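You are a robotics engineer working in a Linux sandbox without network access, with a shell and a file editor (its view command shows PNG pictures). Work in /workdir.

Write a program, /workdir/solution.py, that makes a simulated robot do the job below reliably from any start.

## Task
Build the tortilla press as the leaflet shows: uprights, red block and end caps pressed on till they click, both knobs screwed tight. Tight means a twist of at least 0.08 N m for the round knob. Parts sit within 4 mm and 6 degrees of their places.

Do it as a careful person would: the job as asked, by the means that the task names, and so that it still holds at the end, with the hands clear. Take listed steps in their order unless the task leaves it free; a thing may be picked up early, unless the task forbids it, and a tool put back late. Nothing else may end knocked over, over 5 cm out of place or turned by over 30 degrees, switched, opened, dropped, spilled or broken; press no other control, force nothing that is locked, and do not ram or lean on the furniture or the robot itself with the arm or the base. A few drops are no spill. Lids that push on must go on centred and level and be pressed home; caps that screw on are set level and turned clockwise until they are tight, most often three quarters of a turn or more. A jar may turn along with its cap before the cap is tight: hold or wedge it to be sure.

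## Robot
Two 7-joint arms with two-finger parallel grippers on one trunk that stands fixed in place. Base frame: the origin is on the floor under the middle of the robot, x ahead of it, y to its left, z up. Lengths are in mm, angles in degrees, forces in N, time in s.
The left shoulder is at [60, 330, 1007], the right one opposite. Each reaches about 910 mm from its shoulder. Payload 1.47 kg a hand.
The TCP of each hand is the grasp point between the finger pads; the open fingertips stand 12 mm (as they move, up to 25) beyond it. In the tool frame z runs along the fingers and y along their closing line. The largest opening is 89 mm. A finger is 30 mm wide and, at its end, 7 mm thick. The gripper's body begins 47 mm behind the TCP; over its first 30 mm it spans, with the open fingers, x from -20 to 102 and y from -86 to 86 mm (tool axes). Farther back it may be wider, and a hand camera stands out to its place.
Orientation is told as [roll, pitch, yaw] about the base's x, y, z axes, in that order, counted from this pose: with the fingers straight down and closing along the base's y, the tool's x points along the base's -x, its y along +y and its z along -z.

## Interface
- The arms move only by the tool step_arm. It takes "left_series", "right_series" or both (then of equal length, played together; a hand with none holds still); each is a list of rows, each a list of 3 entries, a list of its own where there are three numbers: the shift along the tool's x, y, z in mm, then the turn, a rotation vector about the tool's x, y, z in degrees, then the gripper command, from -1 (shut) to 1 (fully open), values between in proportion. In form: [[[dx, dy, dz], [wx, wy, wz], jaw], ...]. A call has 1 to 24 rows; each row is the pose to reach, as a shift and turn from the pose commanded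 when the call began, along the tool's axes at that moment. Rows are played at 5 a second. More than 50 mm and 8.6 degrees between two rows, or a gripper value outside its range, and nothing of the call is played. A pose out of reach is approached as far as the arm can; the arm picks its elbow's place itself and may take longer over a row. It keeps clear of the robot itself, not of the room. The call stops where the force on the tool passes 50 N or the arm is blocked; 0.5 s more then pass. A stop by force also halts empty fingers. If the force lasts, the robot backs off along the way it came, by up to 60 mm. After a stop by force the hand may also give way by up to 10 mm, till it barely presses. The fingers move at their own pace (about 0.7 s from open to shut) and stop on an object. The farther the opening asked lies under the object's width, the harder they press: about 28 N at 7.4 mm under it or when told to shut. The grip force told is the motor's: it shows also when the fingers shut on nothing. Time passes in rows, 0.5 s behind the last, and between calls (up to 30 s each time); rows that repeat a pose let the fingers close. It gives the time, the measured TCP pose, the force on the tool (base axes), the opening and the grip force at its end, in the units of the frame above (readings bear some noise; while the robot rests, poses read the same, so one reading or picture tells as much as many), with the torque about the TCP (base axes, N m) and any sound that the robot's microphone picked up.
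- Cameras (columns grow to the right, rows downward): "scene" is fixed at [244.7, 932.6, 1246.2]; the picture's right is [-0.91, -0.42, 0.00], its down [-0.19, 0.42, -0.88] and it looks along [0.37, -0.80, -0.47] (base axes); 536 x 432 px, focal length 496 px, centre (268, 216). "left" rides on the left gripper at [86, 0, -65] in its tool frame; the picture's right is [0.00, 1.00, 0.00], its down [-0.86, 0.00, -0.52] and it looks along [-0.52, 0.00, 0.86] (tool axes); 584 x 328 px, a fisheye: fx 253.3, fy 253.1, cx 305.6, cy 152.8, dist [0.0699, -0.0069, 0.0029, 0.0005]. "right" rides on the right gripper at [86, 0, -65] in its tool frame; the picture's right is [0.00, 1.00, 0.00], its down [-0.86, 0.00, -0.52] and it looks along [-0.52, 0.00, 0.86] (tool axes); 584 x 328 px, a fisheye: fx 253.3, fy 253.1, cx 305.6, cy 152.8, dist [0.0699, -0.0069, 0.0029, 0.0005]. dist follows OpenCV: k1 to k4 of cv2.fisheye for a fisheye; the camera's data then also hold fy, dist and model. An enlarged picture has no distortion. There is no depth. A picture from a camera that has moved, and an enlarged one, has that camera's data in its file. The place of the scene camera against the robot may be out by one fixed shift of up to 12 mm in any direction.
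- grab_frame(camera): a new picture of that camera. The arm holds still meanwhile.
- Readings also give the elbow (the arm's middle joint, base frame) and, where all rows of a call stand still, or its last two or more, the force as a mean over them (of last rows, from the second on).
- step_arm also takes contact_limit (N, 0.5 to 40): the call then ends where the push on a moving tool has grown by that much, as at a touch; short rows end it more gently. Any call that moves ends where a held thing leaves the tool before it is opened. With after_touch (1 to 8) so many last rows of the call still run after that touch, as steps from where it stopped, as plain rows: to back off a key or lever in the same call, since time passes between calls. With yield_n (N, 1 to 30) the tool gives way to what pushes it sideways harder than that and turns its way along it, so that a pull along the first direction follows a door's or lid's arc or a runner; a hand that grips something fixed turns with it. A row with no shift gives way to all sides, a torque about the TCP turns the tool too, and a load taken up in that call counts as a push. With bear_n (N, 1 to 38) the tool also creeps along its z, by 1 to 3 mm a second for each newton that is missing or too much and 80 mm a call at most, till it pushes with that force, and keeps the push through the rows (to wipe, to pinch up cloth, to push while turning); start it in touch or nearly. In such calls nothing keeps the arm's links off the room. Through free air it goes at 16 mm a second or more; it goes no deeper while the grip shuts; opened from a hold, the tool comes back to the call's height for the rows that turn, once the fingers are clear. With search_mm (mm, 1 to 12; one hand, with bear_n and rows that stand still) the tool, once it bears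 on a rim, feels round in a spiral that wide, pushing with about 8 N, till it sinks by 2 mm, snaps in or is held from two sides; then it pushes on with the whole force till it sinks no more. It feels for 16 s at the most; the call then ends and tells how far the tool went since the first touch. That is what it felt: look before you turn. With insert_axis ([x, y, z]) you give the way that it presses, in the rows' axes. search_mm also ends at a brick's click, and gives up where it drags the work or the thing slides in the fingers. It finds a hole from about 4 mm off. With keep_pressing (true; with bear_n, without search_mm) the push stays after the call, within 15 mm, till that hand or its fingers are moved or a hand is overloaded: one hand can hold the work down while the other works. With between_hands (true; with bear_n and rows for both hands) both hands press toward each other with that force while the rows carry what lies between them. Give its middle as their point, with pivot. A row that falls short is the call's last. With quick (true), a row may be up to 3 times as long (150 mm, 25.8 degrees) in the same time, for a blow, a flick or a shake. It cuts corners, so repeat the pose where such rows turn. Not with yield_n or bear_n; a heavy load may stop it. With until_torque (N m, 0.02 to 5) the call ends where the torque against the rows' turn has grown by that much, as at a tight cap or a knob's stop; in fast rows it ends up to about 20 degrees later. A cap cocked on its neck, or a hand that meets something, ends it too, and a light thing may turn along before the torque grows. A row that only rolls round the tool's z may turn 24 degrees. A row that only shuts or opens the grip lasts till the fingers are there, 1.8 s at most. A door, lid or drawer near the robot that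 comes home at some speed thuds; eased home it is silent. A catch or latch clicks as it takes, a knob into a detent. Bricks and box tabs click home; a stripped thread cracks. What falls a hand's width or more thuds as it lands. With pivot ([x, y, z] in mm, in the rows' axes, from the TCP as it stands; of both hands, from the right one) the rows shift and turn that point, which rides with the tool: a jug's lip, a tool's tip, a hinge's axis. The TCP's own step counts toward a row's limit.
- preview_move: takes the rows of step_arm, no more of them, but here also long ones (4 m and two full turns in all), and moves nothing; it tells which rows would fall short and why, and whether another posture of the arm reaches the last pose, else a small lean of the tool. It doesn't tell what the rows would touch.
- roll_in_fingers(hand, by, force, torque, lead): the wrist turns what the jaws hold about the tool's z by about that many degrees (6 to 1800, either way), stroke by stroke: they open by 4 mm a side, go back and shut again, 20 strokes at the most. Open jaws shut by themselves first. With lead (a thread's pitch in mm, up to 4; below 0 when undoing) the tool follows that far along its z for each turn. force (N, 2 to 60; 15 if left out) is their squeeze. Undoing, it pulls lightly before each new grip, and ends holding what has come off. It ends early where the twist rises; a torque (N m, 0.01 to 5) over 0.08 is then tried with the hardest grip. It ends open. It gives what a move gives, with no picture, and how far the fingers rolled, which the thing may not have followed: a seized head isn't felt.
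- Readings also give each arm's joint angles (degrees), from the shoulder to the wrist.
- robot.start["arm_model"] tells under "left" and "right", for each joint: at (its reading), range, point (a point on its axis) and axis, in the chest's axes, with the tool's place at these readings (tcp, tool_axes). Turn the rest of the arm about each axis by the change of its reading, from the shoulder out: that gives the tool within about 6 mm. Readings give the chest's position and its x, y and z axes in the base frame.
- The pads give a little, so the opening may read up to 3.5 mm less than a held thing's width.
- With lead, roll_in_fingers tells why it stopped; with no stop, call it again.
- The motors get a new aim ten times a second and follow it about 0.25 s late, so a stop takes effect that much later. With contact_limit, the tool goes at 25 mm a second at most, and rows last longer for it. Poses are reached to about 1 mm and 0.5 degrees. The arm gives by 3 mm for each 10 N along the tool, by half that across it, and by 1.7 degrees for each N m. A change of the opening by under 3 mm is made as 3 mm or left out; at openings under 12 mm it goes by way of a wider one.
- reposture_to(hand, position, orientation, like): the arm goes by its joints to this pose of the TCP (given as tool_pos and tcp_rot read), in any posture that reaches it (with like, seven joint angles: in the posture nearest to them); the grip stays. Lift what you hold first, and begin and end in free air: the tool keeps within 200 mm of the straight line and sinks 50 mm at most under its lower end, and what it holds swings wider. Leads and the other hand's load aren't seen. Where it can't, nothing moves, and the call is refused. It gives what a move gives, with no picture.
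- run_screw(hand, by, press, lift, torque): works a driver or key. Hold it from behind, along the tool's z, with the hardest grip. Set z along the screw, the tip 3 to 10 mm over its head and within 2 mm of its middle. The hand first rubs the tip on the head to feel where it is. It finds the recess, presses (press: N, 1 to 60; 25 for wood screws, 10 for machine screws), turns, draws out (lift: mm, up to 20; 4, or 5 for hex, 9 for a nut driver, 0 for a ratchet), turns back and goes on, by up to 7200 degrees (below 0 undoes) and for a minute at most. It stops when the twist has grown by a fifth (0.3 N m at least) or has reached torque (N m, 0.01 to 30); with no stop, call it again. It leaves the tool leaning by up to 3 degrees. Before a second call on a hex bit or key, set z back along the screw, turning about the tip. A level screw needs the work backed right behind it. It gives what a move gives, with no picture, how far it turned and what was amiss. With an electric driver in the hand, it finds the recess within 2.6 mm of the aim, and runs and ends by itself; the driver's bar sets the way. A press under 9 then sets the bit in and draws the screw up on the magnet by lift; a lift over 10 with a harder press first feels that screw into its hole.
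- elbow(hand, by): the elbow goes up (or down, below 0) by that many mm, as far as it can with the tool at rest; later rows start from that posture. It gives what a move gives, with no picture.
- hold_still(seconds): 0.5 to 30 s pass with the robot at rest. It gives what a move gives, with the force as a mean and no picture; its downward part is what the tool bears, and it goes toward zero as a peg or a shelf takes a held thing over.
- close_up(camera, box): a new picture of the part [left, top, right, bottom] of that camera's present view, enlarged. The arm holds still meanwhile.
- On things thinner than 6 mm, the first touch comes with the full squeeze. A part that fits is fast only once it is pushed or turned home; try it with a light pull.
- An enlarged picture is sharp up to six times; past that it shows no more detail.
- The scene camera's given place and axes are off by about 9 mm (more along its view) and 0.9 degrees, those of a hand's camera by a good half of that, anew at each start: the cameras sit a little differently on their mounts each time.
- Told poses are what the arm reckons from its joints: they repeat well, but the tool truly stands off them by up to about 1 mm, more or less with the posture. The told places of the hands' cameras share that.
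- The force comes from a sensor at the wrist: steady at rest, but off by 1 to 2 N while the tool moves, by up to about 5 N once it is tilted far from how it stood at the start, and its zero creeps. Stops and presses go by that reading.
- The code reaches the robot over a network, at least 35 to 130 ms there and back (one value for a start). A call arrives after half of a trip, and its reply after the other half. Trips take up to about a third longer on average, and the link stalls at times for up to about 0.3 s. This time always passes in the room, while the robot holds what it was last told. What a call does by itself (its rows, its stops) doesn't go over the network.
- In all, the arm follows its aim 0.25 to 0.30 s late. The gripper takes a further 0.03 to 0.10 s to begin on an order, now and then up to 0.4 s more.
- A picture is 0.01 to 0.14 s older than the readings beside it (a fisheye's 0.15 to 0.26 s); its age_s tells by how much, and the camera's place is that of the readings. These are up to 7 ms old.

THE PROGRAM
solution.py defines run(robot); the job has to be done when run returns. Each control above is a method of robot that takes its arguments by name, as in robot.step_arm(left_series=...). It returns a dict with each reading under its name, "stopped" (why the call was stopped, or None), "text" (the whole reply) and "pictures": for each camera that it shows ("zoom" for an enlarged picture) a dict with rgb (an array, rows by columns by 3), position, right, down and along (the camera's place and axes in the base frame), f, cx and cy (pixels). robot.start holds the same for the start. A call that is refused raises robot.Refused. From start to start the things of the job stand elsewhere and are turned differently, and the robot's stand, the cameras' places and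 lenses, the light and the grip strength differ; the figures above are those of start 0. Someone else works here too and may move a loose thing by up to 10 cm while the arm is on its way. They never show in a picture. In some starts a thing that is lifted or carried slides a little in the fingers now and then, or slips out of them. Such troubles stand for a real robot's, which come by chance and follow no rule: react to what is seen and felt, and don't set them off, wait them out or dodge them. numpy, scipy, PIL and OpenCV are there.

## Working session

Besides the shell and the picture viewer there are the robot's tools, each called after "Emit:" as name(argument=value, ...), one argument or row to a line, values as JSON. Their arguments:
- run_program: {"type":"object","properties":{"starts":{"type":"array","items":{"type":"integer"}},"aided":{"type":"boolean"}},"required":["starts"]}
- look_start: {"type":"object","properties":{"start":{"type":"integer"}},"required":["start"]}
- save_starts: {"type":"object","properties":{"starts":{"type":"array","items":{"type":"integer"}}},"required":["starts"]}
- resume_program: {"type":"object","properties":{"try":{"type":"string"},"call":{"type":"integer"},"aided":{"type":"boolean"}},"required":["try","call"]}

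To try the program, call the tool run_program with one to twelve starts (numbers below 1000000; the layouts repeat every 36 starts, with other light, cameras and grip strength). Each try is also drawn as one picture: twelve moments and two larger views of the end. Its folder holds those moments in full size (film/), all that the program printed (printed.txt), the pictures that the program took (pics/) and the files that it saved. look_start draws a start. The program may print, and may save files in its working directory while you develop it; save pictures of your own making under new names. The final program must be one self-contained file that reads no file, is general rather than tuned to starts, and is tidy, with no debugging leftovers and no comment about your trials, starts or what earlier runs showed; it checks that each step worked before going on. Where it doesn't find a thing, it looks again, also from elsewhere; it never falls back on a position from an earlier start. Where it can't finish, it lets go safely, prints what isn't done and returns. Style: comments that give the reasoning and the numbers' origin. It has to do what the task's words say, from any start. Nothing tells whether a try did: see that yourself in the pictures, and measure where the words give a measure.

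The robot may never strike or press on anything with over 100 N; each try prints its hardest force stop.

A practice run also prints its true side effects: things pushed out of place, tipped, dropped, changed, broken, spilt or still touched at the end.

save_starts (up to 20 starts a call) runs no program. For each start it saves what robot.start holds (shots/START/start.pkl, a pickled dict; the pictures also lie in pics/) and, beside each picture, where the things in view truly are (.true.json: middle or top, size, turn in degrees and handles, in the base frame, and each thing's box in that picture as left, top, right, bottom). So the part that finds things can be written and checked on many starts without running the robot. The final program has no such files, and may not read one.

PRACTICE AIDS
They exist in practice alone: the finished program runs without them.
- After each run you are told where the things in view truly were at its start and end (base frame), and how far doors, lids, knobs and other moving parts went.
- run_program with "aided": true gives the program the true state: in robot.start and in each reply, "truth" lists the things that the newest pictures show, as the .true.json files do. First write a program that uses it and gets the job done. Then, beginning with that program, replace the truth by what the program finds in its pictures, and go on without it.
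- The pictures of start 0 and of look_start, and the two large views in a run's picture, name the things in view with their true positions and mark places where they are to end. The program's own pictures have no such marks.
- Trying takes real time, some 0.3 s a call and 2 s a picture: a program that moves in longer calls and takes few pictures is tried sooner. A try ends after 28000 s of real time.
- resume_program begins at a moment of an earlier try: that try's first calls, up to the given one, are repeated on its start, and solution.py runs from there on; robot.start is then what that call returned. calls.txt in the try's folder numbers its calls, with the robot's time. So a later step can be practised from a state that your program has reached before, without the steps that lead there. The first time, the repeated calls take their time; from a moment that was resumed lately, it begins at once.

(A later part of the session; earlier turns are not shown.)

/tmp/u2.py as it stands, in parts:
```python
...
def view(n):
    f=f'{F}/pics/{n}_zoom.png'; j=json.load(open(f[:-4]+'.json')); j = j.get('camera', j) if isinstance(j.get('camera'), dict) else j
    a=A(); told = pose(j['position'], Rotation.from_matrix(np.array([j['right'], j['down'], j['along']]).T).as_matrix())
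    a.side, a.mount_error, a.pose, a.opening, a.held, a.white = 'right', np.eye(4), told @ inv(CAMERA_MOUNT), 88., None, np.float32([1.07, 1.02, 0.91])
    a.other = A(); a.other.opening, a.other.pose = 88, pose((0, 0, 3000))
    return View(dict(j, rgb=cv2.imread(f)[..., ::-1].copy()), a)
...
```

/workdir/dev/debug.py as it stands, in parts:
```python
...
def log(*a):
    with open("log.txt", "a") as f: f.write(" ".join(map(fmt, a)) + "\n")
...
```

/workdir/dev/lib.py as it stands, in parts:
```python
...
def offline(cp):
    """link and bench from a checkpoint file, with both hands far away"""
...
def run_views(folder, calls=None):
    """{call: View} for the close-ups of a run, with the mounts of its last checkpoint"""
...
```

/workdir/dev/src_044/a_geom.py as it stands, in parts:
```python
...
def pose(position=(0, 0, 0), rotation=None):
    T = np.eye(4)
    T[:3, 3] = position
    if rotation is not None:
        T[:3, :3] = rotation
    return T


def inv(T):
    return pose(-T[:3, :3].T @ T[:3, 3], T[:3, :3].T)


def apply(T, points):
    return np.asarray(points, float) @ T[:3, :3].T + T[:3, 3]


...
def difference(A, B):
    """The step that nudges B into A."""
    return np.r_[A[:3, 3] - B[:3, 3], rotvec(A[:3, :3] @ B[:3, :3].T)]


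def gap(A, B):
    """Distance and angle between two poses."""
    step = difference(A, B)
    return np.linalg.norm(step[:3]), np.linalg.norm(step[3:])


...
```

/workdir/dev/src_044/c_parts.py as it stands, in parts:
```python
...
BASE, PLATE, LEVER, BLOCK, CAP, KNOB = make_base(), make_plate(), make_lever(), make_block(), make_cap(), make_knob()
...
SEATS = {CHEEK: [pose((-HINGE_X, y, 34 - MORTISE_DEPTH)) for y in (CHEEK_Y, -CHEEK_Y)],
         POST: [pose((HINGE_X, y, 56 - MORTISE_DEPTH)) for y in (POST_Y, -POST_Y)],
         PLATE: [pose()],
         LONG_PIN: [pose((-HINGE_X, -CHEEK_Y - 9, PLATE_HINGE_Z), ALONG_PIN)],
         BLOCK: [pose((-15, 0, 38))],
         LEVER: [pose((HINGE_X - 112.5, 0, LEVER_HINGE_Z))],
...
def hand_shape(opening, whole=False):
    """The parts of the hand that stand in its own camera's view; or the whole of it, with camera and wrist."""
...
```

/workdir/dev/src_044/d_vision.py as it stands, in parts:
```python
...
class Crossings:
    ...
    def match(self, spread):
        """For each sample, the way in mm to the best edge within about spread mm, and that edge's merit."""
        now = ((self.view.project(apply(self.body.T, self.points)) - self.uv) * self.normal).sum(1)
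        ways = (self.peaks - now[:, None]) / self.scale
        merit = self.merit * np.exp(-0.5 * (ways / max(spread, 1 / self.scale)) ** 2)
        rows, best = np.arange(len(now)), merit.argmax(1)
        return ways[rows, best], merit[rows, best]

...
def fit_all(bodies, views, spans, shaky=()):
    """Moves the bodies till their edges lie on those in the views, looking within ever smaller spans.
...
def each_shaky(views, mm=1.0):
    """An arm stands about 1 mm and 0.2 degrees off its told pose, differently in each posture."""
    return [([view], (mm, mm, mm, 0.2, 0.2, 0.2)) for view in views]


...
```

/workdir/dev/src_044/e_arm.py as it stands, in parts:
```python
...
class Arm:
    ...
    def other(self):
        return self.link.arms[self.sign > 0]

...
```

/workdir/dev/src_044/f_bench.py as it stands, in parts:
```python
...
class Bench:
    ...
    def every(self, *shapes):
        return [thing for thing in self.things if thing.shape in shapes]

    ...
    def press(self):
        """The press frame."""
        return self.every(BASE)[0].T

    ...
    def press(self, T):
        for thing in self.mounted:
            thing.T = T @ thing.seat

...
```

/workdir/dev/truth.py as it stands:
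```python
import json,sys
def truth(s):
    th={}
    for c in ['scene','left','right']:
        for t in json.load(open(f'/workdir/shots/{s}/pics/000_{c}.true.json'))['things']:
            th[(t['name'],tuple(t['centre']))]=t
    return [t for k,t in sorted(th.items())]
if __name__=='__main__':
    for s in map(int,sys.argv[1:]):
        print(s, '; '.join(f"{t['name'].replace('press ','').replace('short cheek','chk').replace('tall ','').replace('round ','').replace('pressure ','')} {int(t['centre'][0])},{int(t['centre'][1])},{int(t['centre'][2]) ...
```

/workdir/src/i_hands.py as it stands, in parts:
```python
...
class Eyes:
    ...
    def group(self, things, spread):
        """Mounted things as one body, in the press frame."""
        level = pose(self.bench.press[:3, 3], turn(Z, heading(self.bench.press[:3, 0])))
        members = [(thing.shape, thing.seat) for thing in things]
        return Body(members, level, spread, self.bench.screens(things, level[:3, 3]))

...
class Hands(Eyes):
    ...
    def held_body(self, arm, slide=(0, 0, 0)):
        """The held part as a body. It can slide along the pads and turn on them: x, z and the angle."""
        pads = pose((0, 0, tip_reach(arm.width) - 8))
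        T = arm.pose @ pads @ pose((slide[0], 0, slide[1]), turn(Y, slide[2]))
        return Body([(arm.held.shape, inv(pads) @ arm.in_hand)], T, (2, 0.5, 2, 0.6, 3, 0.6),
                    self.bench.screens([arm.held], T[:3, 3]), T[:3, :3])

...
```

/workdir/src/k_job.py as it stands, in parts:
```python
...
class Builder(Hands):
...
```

```bash
cd /workdir && python3 - <<'E'
import glob,re,collections
import numpy as np
sc=collections.defaultdict(list); nonconv=collections.Counter(); tot=collections.Counter()
for f in sorted(glob.glob('runs/04[1245]_start*/log.txt')+glob.glob('runs/03[568]_start*/log.txt')):
    part=None; seq=[]
    def flush():
        global seq
        if seq and part:
            sc[part].append((seq[-1],f[5:18],len(seq))); tot[part]+=1
            if len(seq)>=4: nonconv[part]+=1
        seq=[]
    for l in open(f):
        m=re.match(r'== checkpoint \d+ taken (.*?) t =',l)
        if m: flush(); part=m.group(1)
        m=re.match(r'  compare \[(.*?)\] ([\d.]+) host',l)
        if m: seq.append(float(m.group(2)))
        if l.startswith('   advance') or l.startswith('TROUBLE'): flush()
for p,v in sc.items():
    s=np.array([x[0] for x in v]); print(p,len(s),np.percentile(s,[2,5,10,25,50,75]).round(2),'4 rounds',nonconv[p], [x for x in sorted(v)[:5]])
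E
sed -n 828,966p runs/045_start53/calls_log.txt | grep -n -E "close_up|grab" | head -20
```

```text
cheek 109 [0.72 0.79 0.83 0.86 0.88 0.9 ] 4 rounds 6 [(0.47, '035_start18/l', 1), (0.61, '044_start8007', 4), (0.72, '041_start70/l', 4), (0.74, '041_start42/l', 4), (0.78, '045_start202/', 4)]
post 106 [0.77 0.82 0.87 0.9  0.93 0.94] 4 rounds 9 [(0.73, '042_start60/l', 2), (0.75, '038_start20/l', 4), (0.77, '036_start20/l', 3), (0.78, '044_start130/', 2), (0.82, '044_start166/', 4)]
plate 57 [0.56 0.62 0.65 0.68 0.7  0.72] 4 rounds 3 [(0.41, '042_start106/', 4), (0.55, '044_start8007', 3), (0.6, '042_start106/', 3), (0.62, '038_start6/lo', 1), (0.64, '044_start130/', 2)]
long pin 54 [0.46 0.53 0.66 0.69 0.74 0.78] 4 rounds 7 [(0.4, '045_start53/l', 4), (0.46, '045_start53/l', 4), (0.52, '038_start2/lo', 2), (0.54, '035_start2/lo', 4), (0.58, '038_start40/l', 4)]
block 57 [0.88 0.9  0.91 0.92 0.93 0.95] 4 rounds 0 [(0.86, '041_start58/l', 3), (0.88, '044_start130/', 2), (0.89, '038_start7/lo', 1), (0.9, '035_start2/lo', 3), (0.9, '035_start7/lo', 1)]
lever 61 [0.41 0.55 0.62 0.79 0.84 0.87] 4 rounds 9 [(0.32, '036_start16/l', 2), (0.39, '036_start16/l', 4), (0.5, '036_start16/l', 4), (0.55, '044_start48/l', 4), (0.58, '038_start18/l', 2)]
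short pin 55 [0.68 0.71 0.72 0.75 0.77 0.8 ] 4 rounds 1 [(0.6, '038_start19/l', 2), (0.68, '036_start45/l', 2), (0.7, '042_start62/l', 2), (0.71, '045_start166/', 2), (0.72, '035_start1/lo', 2)]
cap 111 [0.85 0.86 0.87 0.89 0.9  0.93] 4 rounds 4 [(0.42, '036_start51/l', 2), (0.84, '045_start53/l', 2), (0.85, '036_start16/l', 4), (0.85, '036_start22/l', 2), (0.85, '042_start90/l', 1)]
knob 139 [0.68 0.76 0.8  0.85 0.87 0.89] 4 rounds 10 [(0.37, '042_start73/l', 1), (0.43, '042_start73/l', 4), (0.66, '042_start94/l', 1), (0.69, '042_start90/l', 4), (0.72, '042_start94/l', 4)]
10:#837 t=1392.7 close_up {'camera': 'left', 'box': [205, 194, 400, 210]}
11:#838 t=1392.7 close_up {'camera': 'right', 'box': [159, 268, 430, 284]}
15:#842 t=1395.8 close_up {'camera': 'left', 'box': [230, 173, 374, 189]}
16:#843 t=1395.8 close_up {'camera': 'right', 'box': [186, 273, 401, 289]}
20:#847 t=1398.2 close_up {'camera': 'left', 'box': [230, 173, 374, 189]}
21:#848 t=1398.2 close_up {'camera': 'right', 'box': [191, 261, 391, 277]}
25:#852 t=1400.7 close_up {'camera': 'left', 'box': [230, 173, 374, 189]}
26:#853 t=1400.7 close_up {'camera': 'right', 'box': [187, 273, 399, 289]}
72:#899 t=1473.5 close_up {'camera': 'left', 'box': [165, 139, 441, 155]}
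76:#903 t=1475.5 close_up {'camera': 'left', 'box': [175, 140, 428, 156]}
81:#908 t=1482.8 close_up {'camera': 'left', 'box': [177, 139, 430, 155]}
85:#912 t=1487.9 close_up {'camera': 'left', 'box': [121, 35, 485, 51]}
89:#916 t=1491.2 close_up {'camera': 'left', 'box': [109, 143, 493, 159]}
100:#927 t=1505.3 close_up {'camera': 'left', 'box': [177, 138, 430, 154]}
108:#935 t=1513.4 close_up {'camera': 'left', 'box': [176, 139, 429, 155]}
122:#949 t=1549.4 close_up {'camera': 'left', 'box': [204, 194, 400, 210]}
123:#950 t=1549.4 close_up {'camera': 'right', 'box': [170, 240, 421, 256]}
127:#954 t=1554.2 close_up {'camera': 'left', 'box': [230, 173, 374, 189]}
128:#955 t=1554.2 close_up {'camera': 'right', 'box': [187, 261, 396, 277]}
132:#959 t=1556.4 close_up {'camera': 'left', 'box': [230, 173, 374, 189]}
```

```bash
cd /workdir && sed -n 1,118p src/d_vision.py; grep -n "def checkpoint" -A30 dev/debug.py; grep -n "def start_up" -A32 dev/debug.py; grep -n "def look" -A22 src/e_arm.py; nproc
```

```text
# ----------------------------------------------------------------------------
# Pictures, and fitting a shape's edges to them
# ----------------------------------------------------------------------------
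class View:
    """An enlarged picture of a hand's camera: a plain pinhole picture."""

    def __init__(self, picture, arm):
        self.arm, self.opening = arm, arm.opening  # DEBUG
        self.arm, self.tool = arm, arm.pose
        self.hands = [(hand_shape(arm.opening), arm.pose), (hand_shape(arm.other.opening, True), arm.other.pose)]
        axes = np.array([picture["right"], picture["down"], picture["along"]], float).T
        self.camera = pose(picture["position"], Rotation.from_matrix(axes).as_matrix()) @ arm.mount_error
        self.told = self.camera @ inv(arm.mount_error)  # DEBUG
        self.focal, self.centre = picture["f"], vec(picture["cx"], picture["cy"]) - 0.5
        self.rgb = np.asarray(picture["rgb"])
        self.size = vec(*self.rgb.shape[1::-1])

    def project(self, points):
        q = apply(inv(self.camera), points)
        return q[..., :2] / np.maximum(q[..., 2:], 1) * self.focal + self.centre

    def shows(self, points, border=3, screens=()):
        """Which points are in the picture and behind neither a hand nor one of the screens."""
        uv, eye = self.project(points), self.camera[:3, 3]
        seen = ((uv > border) & (uv < self.size - 1 - border)).all(1)
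        seen[seen] = in_sight(points[seen], eye, self.hands, 1.5) & in_sight(points[seen], eye, screens)
        return seen

    def blurred(self, sigma):
        return blur(self, round(2 * np.log2(sigma)))

    def colours(self):
        """How well each pixel matches each of COLOURS, 0 to 255. The camera's cast is taken out with the
        white of the base's disc, and brightness is told against the wood in the picture. The hue, from
        red (0) to yellow (1), stays the same under the white sheen that glossy faces take on."""
        r, g, b = (self.blurred(1) / self.arm.white).transpose(2, 0, 1) + 1
        hue, vivid = (g - b) / np.maximum(r - b, 3), (r - b) / r
        wood = ramp(hue, 0.4, 0.47) * ramp(vivid, 0.12, 0.22)
        bright = r / (np.median(r[wood > 0.8]) if (wood > 0.8).mean() > 0.03 else 125)
        hole_width = 2 * int(0.04 * self.focal) + 1     # a 12 mm hole, from 150 mm or farther
        around = cv2.morphologyEx(r, cv2.MORPH_CLOSE, np.ones((hole_width, hole_width), np.uint8))
        pale = ramp(vivid, 0.22, 0.12) * ramp(bright, 0.42, 0.6)
        maps = {"wood": wood * ramp(vivid, 0.56, 0.46) * ramp(bright, 0.6, 0.85),
                "yellow": ramp(hue, 0.54, 0.59) * ramp(vivid, 0.33, 0.42),
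                "brown": ramp(hue, 0.47, 0.41) * ramp(bright, 0.95, 0.75) * ramp(vivid, 0.02, 0.12)
                         * np.maximum(ramp(hue, 0.12, 0.2), ramp(vivid, 0.5, 0.35)),
                "red": ramp(hue, 0.24, 0.16) * ramp(vivid, 0.25, 0.42) * ramp(bright, 0.3, 0.5),
                "black": ramp(vivid, 0.25, 0.14) * ramp(bright, 0.6, 0.42),
                "pale": pale, "steel": ramp(vivid, 0.26, 0.14),
                "hole": ramp(r / around, 0.8, 0.55), "gaudy": ramp(vivid, 0.6, 0.68), "tinted": wood}
        return (255 * np.dstack([maps[name] for name in COLOURS])).astype(np.uint8)


@functools.lru_cache(12)     # a fit takes three degrees of blur, from up to four pictures
def blur(view, level):
    return cv2.GaussianBlur(view.rgb.astype(np.float32), (0, 0), 2 ** (level / 2))


def in_sight(points, eye, screens, grow=-0.3):
    """Which points have none of the screens, each a shape and its pose, between them and the eye."""
    seen = np.ones(len(points), bool)
    for shape, T in screens:
        back = inv(T)
        seen[seen] = ~shape.hides(apply(back, points[seen]), apply(back, eye), grow)
    return seen


def ramp(x, nought, one):
    return np.clip((x - nought) / (one - nought), 0, 1)


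def sample(image, uv):
    uv = np.clip(uv, -1e4, 1e4).astype(np.float32)
    return cv2.remap(image, uv[..., 0], uv[..., 1], cv2.INTER_LINEAR, borderMode=cv2.BORDER_REPLICATE)


def contrast(slope):
    """The strength of a relative change of colour. Shadows change only the brightness, so hue counts more."""
    bright = slope.mean(-1, keepdims=True)
    return np.sqrt(bright[..., 0] ** 2 + 4 * ((slope - bright) ** 2).sum(-1))


class Body:
    """A rigid group of (shape, place) that is to be fitted. Its pose T may be off by spread: three lengths
    and three angles, along and about the given axes. screens: what may stand before it.
    views: pictures of its own, in place of the common ones."""

    def __init__(self, members, T, spread, screens=(), axes=AXES, views=()):
        self.members, self.start, self.T, self.screens, self.views = members, T, T, list(screens), views
        both = block_diag(axes, axes)
        self.prior = both @ np.diag(1 / np.square(spread)) @ both.T
        self.score = 0.0    # the share of its visible edges that were found, 0 to 1

    def edges(self, eye):
        """What an eye sees of its edges, in its own frame: points, directions, weights, kinds and second normals."""
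        placed, columns = [(shape, self.T @ place) for shape, place in self.members], []
        for k, (shape, place) in enumerate(self.members):
            points, along, weight, kind, inward = shape.edges(apply(inv(placed[k][1]), eye))
            seen = in_sight(apply(placed[k][1], points), eye, self.screens + placed[:k] + placed[k + 1:])
            R = place[:3, :3].T
            columns.append([c[seen] for c in (apply(place, points), along @ R, weight, kind, inward @ R)])
        return [np.concatenate(c) for c in zip(*columns)]

    def spots(self, eye):
        """What an eye sees of its coloured spots, in its own frame: points, colours and weights."""
        placed, rows = [(shape, self.T @ place) for shape, place in self.members], []
        for k, (shape, place) in enumerate(self.members):
            spots = shape.seen_spots(apply(inv(placed[k][1]), eye))
            spots = spots[in_sight(apply(placed[k][1], spots[:, :3]), eye, placed[:k] + placed[k + 1:])]
            rows.append(np.c_[apply(place, spots[:, :3]), spots[:, 3:5]])
        return np.concatenate(rows)

    def doubt(self, eye, hand, origin, radius):
        """The covariance of its pose at the origin that a picture of the edges round there would leave.
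        Faults of the shapes do not average out, so a picture is taken as 12 readings of 0.3 mm."""
62:def checkpoint(link, bench, name):
63-    ids = {id(v): k for k, v in globals().items() if isinstance(v, Shape)}
64-    state = dict(table=bench.table, things=[(ids[id(t.shape)], t.T.tolist(), None if t.seat is None else t.seat.tolist()) for t in bench.things],
65-                 arms=[(a.mount_error.tolist(), a.asked_opening, bench.things.index(a.held) if a.held else None, None if a.in_hand is None else a.in_hand.tolist(), a.width, a.white.tolist()) for a in link.arms], sure=[t.sure for t in bench.things], calls=CALLS[0])
66-    import json
67-    json.dump(state, open(f"cp_{CALLS[0]:04d}_{name.replace(' ', '_')}.json", "w"))
68-    import resource
69-    log("== checkpoint", CALLS[0], name, "t =", link.last["t"], "MB", resource.getrusage(0).ru_maxrss // 1024, "cpu", int(time.process_time()), time.strftime("%H:%M"))
70-RESUME = None
71-class Enough(BaseException): pass
72-TROUBLES = [0, 18]
73-def stop_on_trouble():
74-    TROUBLES[0] += 1
75-    if TROUBLES[0] >= TROUBLES[1]: raise Enough()
76-def start_up(robot):
77-    """link and bench, from the truth or from an embedded checkpoint"""
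78-    if RESUME is None:
79-        link = Link(robot); return link, None
80-    state, extra = RESUME
81-    robot.start.setdefault("pictures", {})
82-    for side in ("left", "right"): robot.start["pictures"][side] = dict(extra["lens"], rgb=np.zeros((328, 584, 3)))
83-    robot.start["arm_model"] = extra["arm_model"]
84-    link = Link(robot); bench = Bench(); bench.table = state["table"]; CALLS[0] = state["calls"]
85-    for name, T, seat in state["things"]:
86-        t = Thing(globals()[name], np.array(T)); t.seat = None if seat is None else np.array(seat); bench.things.append(t)
87-    for t, s in zip(bench.things, state["sure"]): t.sure = s
88-    for a, (m, o, h, ih, w, white) in zip(link.arms, state["arms"]):
89-        a.white = np.float32(white)
90-        a.mount_error, a.asked_opening, a.width = np.array(m), o, w
91-        a.held, a.in_hand = (None if h is None else bench.things[h]), (None if ih is None else np.array(ih))
92-        if a.held: a.taken_from = a.held.T; a.held.T = a.pose @ a.in_hand
76:def start_up(robot):
77-    """link and bench, from the truth or from an embedded checkpoint"""
78-    if RESUME is None:
79-        link = Link(robot); return link, None
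80-    state, extra = RESUME
81-    robot.start.setdefault("pictures", {})
82-    for side in ("left", "right"): robot.start["pictures"][side] = dict(extra["lens"], rgb=np.zeros((328, 584, 3)))
83-    robot.start["arm_model"] = extra["arm_model"]
84-    link = Link(robot); bench = Bench(); bench.table = state["table"]; CALLS[0] = state["calls"]
85-    for name, T, seat in state["things"]:
86-        t = Thing(globals()[name], np.array(T)); t.seat = None if seat is None else np.array(seat); bench.things.append(t)
87-    for t, s in zip(bench.things, state["sure"]): t.sure = s
88-    for a, (m, o, h, ih, w, white) in zip(link.arms, state["arms"]):
89-        a.white = np.float32(white)
90-        a.mount_error, a.asked_opening, a.width = np.array(m), o, w
91-        a.held, a.in_hand = (None if h is None else bench.things[h]), (None if ih is None else np.array(ih))
92-        if a.held: a.taken_from = a.held.T; a.held.T = a.pose @ a.in_hand
93-    return link, bench
94-def all_truth(robot, link):
95-    """truth of everything, after moving both hands to see the whole table"""
96-    seen = {}
97-    def add(ts):
98-        for t in ts or []: seen[(t["name"], tuple(t["centre"]))] = t
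99-    add(robot.start.get("truth"))
100-    return list(seen.values())
101-def save_views(name, views, **more):
102-    rows = [dict(side=v.arm.side, told=v.told, tool=v.tool, focal=v.focal, centre=v.centre, opening=v.opening, png=cv2.imencode(".png", v.rgb)[1].tobytes(),
103-                 mount=v.arm.mount_error, white=v.arm.white) for v in views]
104-    pickle.dump(dict(views=rows, **more), open(name, "wb"))
105-def load_views(name):
106-    d = pickle.load(open(name, "rb")); views = []
107-    class A: pass
108-    for r in d["views"]:
230:    def look(self, point, radius):
231-        """An enlarged picture of so many mm around a point."""
232-        if self.link.moved:     # a picture is up to 0.26 s old, and the arm settles for some tenths more
233-            self.link.call("hold_still", seconds=0.5)
234-        q = apply(inv(self.pose @ CAMERA_MOUNT @ self.mount_error), point)
235-        x, y = q[:2] / max(q[2], 30)
236-        half = float(np.clip(radius * np.linalg.norm(q) / max(q[2], 30) ** 2, 0.2, 0.9))
237-        # The picture comes square, as wide as the box, so a flat box can reach past the fisheye's top.
238-        lens = self.lens
239-        K = np.array([[lens["f"], 0, lens["cx"]], [0, lens["fy"], lens["cy"]], [0, 0, 1]])
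240-        ends = cv2.fisheye.distortPoints(np.array([[[x - half, y], [x + half, y]]]), K, vec(*lens["dist"]))[0]
241-        width, height = self.picture_size
242-        left = int(np.clip(ends[0, 0], 0, width - 60))
243-        right = int(np.clip(ends[1, 0], left + 60, width))
244-        row = int(np.clip(ends[:, 1].mean(), 8, height - 8))
245-        reply = self.link.call("close_up", camera=self.side, box=[left, row - 8, right, row + 8])
246-        return View(reply["pictures"]["zoom"], self)
247-
248-
249-def line_poses(A, B, step, degrees=8.0):
250-    """Even steps from A to B, without A."""
251-    way = difference(B, A)
252-    count = int(max(1, np.ceil(np.linalg.norm(way[:3]) / step), np.ceil(np.linalg.norm(way[3:]) / degrees)))
2
```

```bash
cd /workdir && cp -r src dev/src_045 && cat > dev/x_cmp.py <<'E'
exec(open('/workdir/dev/lib.py').read())
import re, copy, json
def cases(folder):
    """(checkpoint file, part name, [(own call, logged score)])"""
    out=[]; cps=sorted(glob.glob(folder+'/cp_*.json'))
    ovs=sorted((int(os.path.basename(f).split('_')[1]) for f in glob.glob(folder+'/ov_*_compare_*.jpg')))
    scores=[float(m.group(1)) for l in open(folder+'/log.txt') for m in [re.match(r'  compare \[.*?\] ([\d.]+) host',l)] if m]
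    if len(scores)!=len(ovs): return []
    nums=[int(os.path.basename(f).split('_')[1]) for f in cps]+[10**6]
    for k,f in enumerate(cps):
        if '_taken_' in f:
            out.append((f,f.split('_taken_')[1][:-5],[(c,s) for c,s in zip(ovs,scores) if nums[k]<c<=nums[k+1]]))
    return out
class FakeArm:
    def __init__(s, real, view):
        s.held, s.in_hand, s.width, s.pose, s.view, s.side = real.held, real.in_hand, real.width, view.tool, view, real.side
    def look(s,*a): return copy.copy(s.view)
def setup(folder, cp, call):
    link,bench=offline(cp); b=Builder(link,bench); real=[a for a in link.arms if a.held][0]
    V=run_views(folder,{call-1,call}); own=V[call]; aside=V.get(call-1)
    if aside is not None and aside.arm.side==own.arm.side: aside=None
    arm=FakeArm(real,own)
    if aside is not None:
        aside.hands[1]=(hand_shape(own.opening,True),own.tool); own.hands[1]=(hand_shape(aside.opening,True),aside.tool)
        arm.other=FakeArm(real,aside)
    arm.held.T=arm.pose@arm.in_hand
    sh=arm.held.shape
    hosts=bench.every(PLATE) if sh is BLOCK else bench.frame
    if sh is KNOB: hosts=[min(bench.every(PLATE,LEVER),key=lambda h:min(np.linalg.norm(apply(bench.press@s,0*Z)-arm.held.middle) for s in [SEATS[KNOB][h.shape is LEVER]]))]
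    return b,arm,hosts,aside is not None
def overlay(*a,**k): pass
if __name__=='__main__' and len(sys.argv)>1 and sys.argv[1]=='list':
    for folder in sorted(glob.glob('/workdir/runs/04[1245]_start*')+glob.glob('/workdir/runs/03[68]_start*')):
        for cp,name,cs in cases(folder):
            if cs and min(s for c,s in cs)<(0.6): print(folder[14:],os.path.basename(cp),cs)
E
python3 dev/x_cmp.py list
```

```text
036_start12 cp_0728_taken_lever.json [(740, 0.47), (745, 0.85), (750, 0.84)]
036_start16 cp_0871_taken_lever.json [(880, 0.4), (885, 0.44), (890, 0.54), (895, 0.5)]
036_start16 cp_0927_taken_lever.json [(938, 0.58), (943, 0.32)]
036_start16 cp_0952_taken_lever.json [(962, 0.43), (967, 0.43), (972, 0.48), (977, 0.39)]
036_start19 cp_0307_taken_cheek.json [(315, 0.88), (320, 0.68), (325, 0.58), (330, 0.94)]
036_start51 cp_0976_taken_cap.json [(987, 0.91), (992, 0.42)]
038_start18 cp_0906_taken_lever.json [(914, 0.55), (919, 0.58)]
038_start19 cp_0920_taken_short_pin.json [(928, 0.56), (933, 0.6)]
038_start2 cp_0627_taken_long_pin.json [(640, 0.48), (645, 0.52)]
038_start40 cp_0846_taken_long_pin.json [(857, 0.69), (862, 0.78), (867, 0.6), (872, 0.58)]
041_start37 cp_0842_taken_lever.json [(851, 0.57), (856, 0.54), (861, 0.61), (866, 0.62)]
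041_start54 cp_0949_taken_lever.json [(957, 0.47), (962, 0.64), (967, 0.5), (972, 0.89)]
042_start106 cp_0775_taken_plate.json [(786, 0.45), (791, 0.38), (796, 0.42), (801, 0.41)]
042_start106 cp_0821_taken_plate.json [(831, 0.55), (836, 0.59), (841, 0.6)]
042_start60 cp_0874_taken_lever.json [(889, 0.48), (894, 0.54), (899, 0.59)]
042_start73 cp_1359_taken_knob.json [(1368, 0.89), (1373, 0.6), (1378, 0.58), (1383, 0.43), (1395, 0.37)]
042_start94 cp_1037_taken_knob.json [(1046, 0.92), (1051, 0.53), (1056, 0.96), (1061, 0.72), (1073, 0.9)]
044_start46 cp_0641_taken_plate.json [(649, 0.7), (654, 0.51), (659, 0.64), (664, 0.65)]
044_start48 cp_0804_taken_lever.json [(812, 0.47), (817, 0.57), (822, 0.54), (827, 0.55)]
044_start800732 cp_0684_taken_plate.json [(694, 0.54), (699, 0.67), (704, 0.55)]
045_start53 cp_0827_taken_long_pin.json [(838, 0.71), (843, 0.47), (848, 0.79), (853, 0.4)]
045_start53 cp_0935_taken_long_pin.json [(950, 0.49), (955, 0.47), (960, 0.49), (965, 0.46)]
```

```bash
cd /workdir && cat > dev/x_cmp2.py <<'E'
__name__='x'
exec(open('/workdir/dev/x_cmp.py').read())
todo=[('045_start53','cp_0827_taken_long_pin.json',(838,843,853)),('045_start53','cp_0935_taken_long_pin.json',(950,965)),
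('036_start16','cp_0871_taken_lever.json',(880,895)),('036_start16','cp_0952_taken_lever.json',(977,)),('036_start51','cp_0976_taken_cap.json',(992,)),
('038_start2','cp_0627_taken_long_pin.json',(645,)),('038_start40','cp_0846_taken_long_pin.json',(872,)),('038_start18','cp_0906_taken_lever.json',(919,)),
('042_start106','cp_0775_taken_plate.json',(786,801)),('042_start73','cp_1359_taken_knob.json',(1378,1383)),('044_start48','cp_0804_taken_lever.json',(812,827)),
('044_start800732','cp_0684_taken_plate.json',(704,)),('041_start54','cp_0949_taken_lever.json',(957,967)),('042_start60','cp_0874_taken_lever.json',(899,))]
for run,cp,calls in todo[int(sys.argv[1])::2]:
    folder='/workdir/runs/'+run
    for call in calls:
        b,arm,hosts,watched=setup(folder,folder+'/'+cp,call); t0=time.time()
        aside,own=[arm.other.look()] if watched else [],[arm.look()]
        gripped=arm.in_hand
        tries=[b.held_body(arm,s) for s in itertools.product((0,-10,10),(0,-12,-6,6,12),(0,-18,-9,9,18))]
        for body in tries: fit_all([body],aside+own,(6,3,1.5))
        t1=time.time()-t0
        res=[]
        for body in sorted(tries,key=lambda x:-x.score):
            if all(max(gap(body.T,r[0]))>2.5 for r in res) and len(res)<3:
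                first=body.score; T=body.T; body.start=body.T
                a2=[copy.copy(v) for v in aside]
                host=b.group(hosts,(1.2,1.2,1.2,.2,.2,.4) if hosts==b.bench.frame else (2,2,1.2,.5,.5,2))
                fit_all([body,host],a2+own,(5,2.5,1.2),each_shaky(a2,1.3))
                res.append((T,first,body.score,difference(inv(arm.pose)@body.T@body.members[0][1],gripped),host.score))
        print(run,cp[14:-5],call,watched,'%.1fs'%t1)
        for r in res: log('    ',*r[1:])
E
(timeout 500 python3 dev/x_cmp2.py 0 > /tmp/c0.txt 2>&1 & timeout 500 python3 dev/x_cmp2.py 1 > /tmp/c1.txt 2>&1; wait); cat /tmp/c0.txt /tmp/c1.txt
```

```text
045_start53 long_pin 838 True 1.3s
     0.73 0.71 [-2.1 -0.3 4.7 -0.1 9.2 -0.2] 0.75
     0.61 0.58 [12.3 -0.2 2.1 0 8.6 -0.2] 0.75
     0.56 0.54 [-8.3 -0.1 4.2 -0.2 9.8 -0.1] 0.75
045_start53 long_pin 843 True 1.3s
     0.82 0.81 [-0.4 0.1 2.8 0.1 9.8 0.2] 0.75
     0.74 0.72 [-13.2 0.1 4.6 0.2 9.7 0.1] 0.73
     0.69 0.69 [14.6 0.1 0 0 9.5 0] 0.74
045_start53 long_pin 853 True 1.3s
     0.82 0.82 [0.3 0.2 2.1 0 10 0.2] 0.77
     0.75 0.73 [-12.7 0.1 4.3 0.1 9.8 0.1] 0.76
     0.68 0.69 [14.7 0.1 0 0 9.6 0] 0.76
Traceback (most recent call last):
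  File "/workdir/dev/x_cmp2.py", line 11, in <module>
    b,arm,hosts,watched=setup(folder,folder+'/'+cp,call); t0=time.time()
                        ~~~~~^^^^^^^^^^^^^^^^^^^^^^^^^^^
  File "<string>", line 20, in setup
KeyError: 880
045_start53 long_pin 950 True 1.3s
     0.72 0.75 [-12.7 -0.2 -0.2 -0.1 -0.3 -0.5] 0.64
     0.56 0.54 [-9.4 0.1 -4.2 -0.2 -1.2 -0.6] 0.64
     0.55 0.51 [5 0.1 -6.4 -0.1 -2 -0.6] 0.64
045_start53 long_pin 965 True 1.3s
     0.79 0.79 [-11.1 -0.1 -2.9 0.1 -3.5 0.1] 0.74
     0.67 0.64 [2.7 -0.1 -4 0.1 -4 -0.1] 0.74
     0.66 0.64 [-3.3 -0.2 -3.4 0 -4 -0.1] 0.74
Traceback (most recent call last):
  File "/workdir/dev/x_cmp2.py", line 11, in <module>
    b,arm,hosts,watched=setup(folder,folder+'/'+cp,call); t0=time.time()
                        ~~~~~^^^^^^^^^^^^^^^^^^^^^^^^^^^
  File "<string>", line 20, in setup
KeyError: 977
```

```bash
cd /workdir && ls runs/036_start16 | grep -v -E "^(ov_|cp_)"; ls runs/038_start2/pics | wc -l; ls runs/041_start54/pics | wc -l; python3 - <<'E'
s=open('/workdir/dev/x_cmp2.py').read()
s=s.replace("        b,arm,hosts,watched=setup(folder,folder+'/'+cp,call); t0=time.time()","        try: b,arm,hosts,watched=setup(folder,folder+'/'+cp,call); t0=time.time()\n        except KeyError: print('no views',run); continue")
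s=s.replace("todo[int(sys.argv[1])::2]","todo[2:][int(sys.argv[1])::2]")
open('/workdir/dev/x_cmp2.py','w').write(s)
E
(timeout 500 python3 dev/x_cmp2.py 0 > /tmp/c0.txt 2>&1 & timeout 500 python3 dev/x_cmp2.py 1 > /tmp/c1.txt 2>&1; wait); cat /tmp/c0.txt /tmp/c1.txt
```

```text
calls.txt
calls_log.txt
film.png
log.txt
printed.txt
solution.py
views.txt
0
0
no views 036_start16
no views 036_start16
no views 036_start51
no views 038_start40
042_start106 plate 786 True 1.6s
     0.47 0.45 [-0.7 -0.6 -4.8 -2.3 1.3 -0.4] 0.76
     0.46 0.47 [5.4 0 -3.5 -2.7 0.5 -0.2] 0.78
     0.44 0.43 [-0.6 1 1.4 -1.7 -0.4 0.1] 0.76
042_start106 plate 801 True 1.4s
     0.50 0.47 [6.8 -0.8 -4.4 -1.7 1.1 -0.3] 0.68
     0.46 0.43 [-1 1.6 1.4 -2.7 -0.7 0.1] 0.68
     0.46 0.44 [-2.1 -0.8 -4.5 -1.8 1.1 -0.3] 0.68
044_start48 lever 812 True 1.3s
     0.84 0.87 [0.3 -0.1 -4.7 -0.6 1.4 0] 0.78
     0.70 0.69 [12 0.1 -2.2 -0.4 1.2 -0.1] 0.78
     0.67 0.68 [-9.9 -0.1 -7.3 -0.5 1.3 -0.1] 0.78
044_start48 lever 827 True 1.3s
     0.87 0.90 [0.3 0 -4.8 -0.6 1.3 -0.1] 0.82
     0.73 0.76 [9.4 0.1 -2.5 -0.9 1.3 -0.2] 0.82
     0.69 0.73 [-11.4 0 -7.4 -0.7 1.4 -0.1] 0.81
no views 041_start54
no views 041_start54
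no views 036_start16
no views 038_start2
no views 038_start18
042_start73 knob 1378 True 1.4s
     0.89 0.88 [-1 -0.1 -4.2 0.3 -11 0.1] 0.72
     0.76 0.88 [-1 -0.1 -4.3 0.2 -11.1 0.1] 0.72
     0.66 0.61 [-2.2 0 1.5 0.3 -0.6 0.1] 0.71
042_start73 knob 1383 True 1.3s
     0.88 0.88 [-1 -0.1 -4.3 0.3 -11.1 0.1] 0.70
     0.83 0.78 [2.1 0.1 -3.5 -0.1 -4.9 -0.1] 0.72
     0.75 0.86 [-0.4 0.1 -3.7 0.1 -9.1 0] 0.71
044_start800732 plate 704 True 1.4s
     0.68 0.69 [-0.3 -0.3 6.8 0.1 -3.1 -0.3] 0.84
     0.54 0.68 [-1.7 -0.1 7.5 0 -4.3 0.1] 0.84
     0.49 0.66 [-1.2 -0.2 7.1 0 -4 0] 0.84
042_start60 lever 899 True 1.3s
     0.76 0.89 [2.8 0.1 0.6 -2 -3.1 0.1] 0.81
     0.68 0.72 [-6.9 0 0 -1.6 -3.1 0.2] 0.81
     0.67 0.89 [3.5 0.1 0.7 -1.7 -3.2 0.1] 0.80
ls: cannot access 'runs/038_start2/pics': No such file or directory
ls: cannot access 'runs/041_start54/pics': No such file or directory
```

```bash
cd /workdir && python3 - <<'E'
import json,glob,collections
import numpy as np
rows=[]
for d in sorted(glob.glob('runs/04[45]_start*')):
    cp=sorted(glob.glob(d+'/cp_*.json'))[0]; st=json.load(open(cp))
    bx=[t for t in st['things'] if t[0]=='BASE'][0][1][0][3]
    xs=sorted((round(t[1][0][3]),t[0]) for t in st['things'] if t[0] not in('BASE','CLUTTER','LEAFLET'))
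    print(d[5:],round(bx),xs[:4])
E
grep -n -B8 -A3 "cheek slipped" runs/045_start84/log.txt | cut -c1-170 | head -30; grep -n "def follow" -A32 src/e_arm.py; grep -n "def path_room" -A3 src/f_bench.py;  grep -n "def swept" -A14 src/e_arm.py
```

```text
044_start130 576 [(432, 'CHEEK'), (439, 'KNOB'), (456, 'CAP'), (459, 'CAP')]
044_start166 576 [(433, 'CHEEK'), (439, 'KNOB'), (456, 'CAP'), (459, 'CAP')]
044_start39 578 [(410, 'CHEEK'), (414, 'CHEEK'), (465, 'CAP'), (470, 'KNOB')]
044_start46 556 [(404, 'KNOB'), (408, 'KNOB'), (415, 'CAP'), (416, 'CAP')]
044_start48 606 [(416, 'CHEEK'), (453, 'CAP'), (453, 'CAP'), (453, 'KNOB')]
044_start52 608 [(416, 'CHEEK'), (467, 'CAP'), (468, 'CHEEK'), (470, 'CAP')]
044_start800732 574 [(415, 'CHEEK'), (451, 'CHEEK'), (463, 'CAP'), (463, 'CAP')]
044_start87 669 [(468, 'CHEEK'), (480, 'CHEEK'), (509, 'CAP'), (510, 'CAP')]
045_start166 576 [(432, 'CHEEK'), (439, 'KNOB'), (456, 'CAP'), (459, 'CAP')]
045_start202 576 [(433, 'CHEEK'), (439, 'KNOB'), (456, 'CAP'), (459, 'CAP')]
045_start41 544 [(366, 'CHEEK'), (422, 'CAP'), (424, 'CAP'), (455, 'CHEEK')]
045_start53 586 [(415, 'CAP'), (415, 'CAP'), (421, 'KNOB'), (450, 'CHEEK')]
045_start59 709 [(546, 'BLOCK'), (560, 'CHEEK'), (566, 'CAP'), (567, 'KNOB')]
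045_start75 578 [(411, 'CHEEK'), (415, 'CHEEK'), (465, 'CAP'), (466, 'CAP')]
045_start84 606 [(415, 'CHEEK'), (451, 'KNOB'), (453, 'CAP'), (453, 'CAP')]
045_start88 608 [(418, 'CHEEK'), (467, 'CAP'), (469, 'CAP'), (470, 'CHEEK')]
113-   ease ([1.2 -0.3 2.7])
114-== checkpoint 317 the first cheek t = 518.70 MB 370 cpu 155 05:53
115-plan cheek right 8.12 [406.5 348.7 776.1][149.1 -40.5 110.8] 45.00 True
116-unwind right [-10.1 -29.8 -12 133.7 -6.2 75.4 100.9] False
117-  swing after call 322 z 1029.80 980.21 other 105.45 room 105.45
118-  pick fit 0.90 [0.9 0.3 -0.9 0.5 -1.1 0.3]
119-  grip 36.00 36 [0 -0.1 1.1 -0.1 0.1 -0.1]
120-== checkpoint 335 taken cheek t = 542.70 MB 370 cpu 159 05:53
121:TROUBLE the second cheek the cheek slipped out of the fingers
122-  press [0.3 -0.1 0 -0.1 -0.1 0] 0.89 1
123-unwind left [2 -32.1 -21.2 133.7 -11.5 76.5 116.6] False
124-  swing after call 347 z 1031.00 980.21 other 559.76 room 79.76
168:    def follow(self, poses, **options):
169-        """Plays poses, one a row, and tells why the arm stopped short, if it did."""
170-        poses = self.paced(poses)
171-        for k in range(0, len(poses), 22):
172-            chunk = list(poses[k:k + 22])
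173-            # The arm ends a little off its aim; a row more keeps the first step of a call legal.
174-            chunk = line_poses(self.pose, chunk[0], 49, 8.4) + chunk[1:]
175-            if len(chunk) > 24:
176-                return "it fell short"
177-            stopped = self.link.call("step_arm", **{self.side + "_series": self.rows(chunk)}, **options)["stopped"]
178-            self.check_hold()
179-            if stopped:
180-                return stopped
181-        return None
182-
183-    def move(self, T, step=45, **options):
184-        return self.follow(line_poses(self.pose, T, step), **options)
185-
186-    def shift(self, offset, step=45, **options):
187-        return self.move(shifted(self.pose, offset), step, **options)
188-
189-    def stay(self, count=1, **options):
190-        return self.link.call("step_arm", **{self.side + "_series": self.rows([self.pose] * count)}, **options)
191-
192-    def grip(self, opening):
193-        self.asked_opening = opening
194-        self.stay()
195-
196-    def check_hold(self):
197-        """Held parts are 18 mm wide at least, and the fingers shut as soon as one is gone."""
198-        if self.held and self.opening < self.width - 4:
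199-            thing, self.held = self.held, None
200-            thing.sure = False
75:    def path_room(self, arm, poses):
76-        """The least room round the hand and what it holds, along a path that is to be played now."""
77-        centres, radii = arm.swept(poses)
78-        return (np.minimum(self.room(centres, [arm.held]), arm.other.distance(centres)) - radii).min()
89:    def swept(self, poses):
90-        """The same along a path, with the outline of what the hand holds."""
91-        tools = np.array(poses)
92-        centres, radii = self.balls(tools, max(self.opening, self.asked_opening))
93-        if self.held:
94-            outline = apply(self.in_hand, np.r_[self.held.shape.corners, self.held.shape.samples[::3, :3]])
95-            centres = np.concatenate([centres, apply_each(tools, outline)], 1)
96-            radii = np.r_[radii, np.zeros(len(outline))]
97-        return centres, radii
98-
99-    def apart(self, poses):
100-        """How far the hand and what it holds are from the other arm, at each of these poses."""
101-        centres, radii = self.swept(poses)
102-        return (self.other.distance(centres) - radii).min(1)
103-
```

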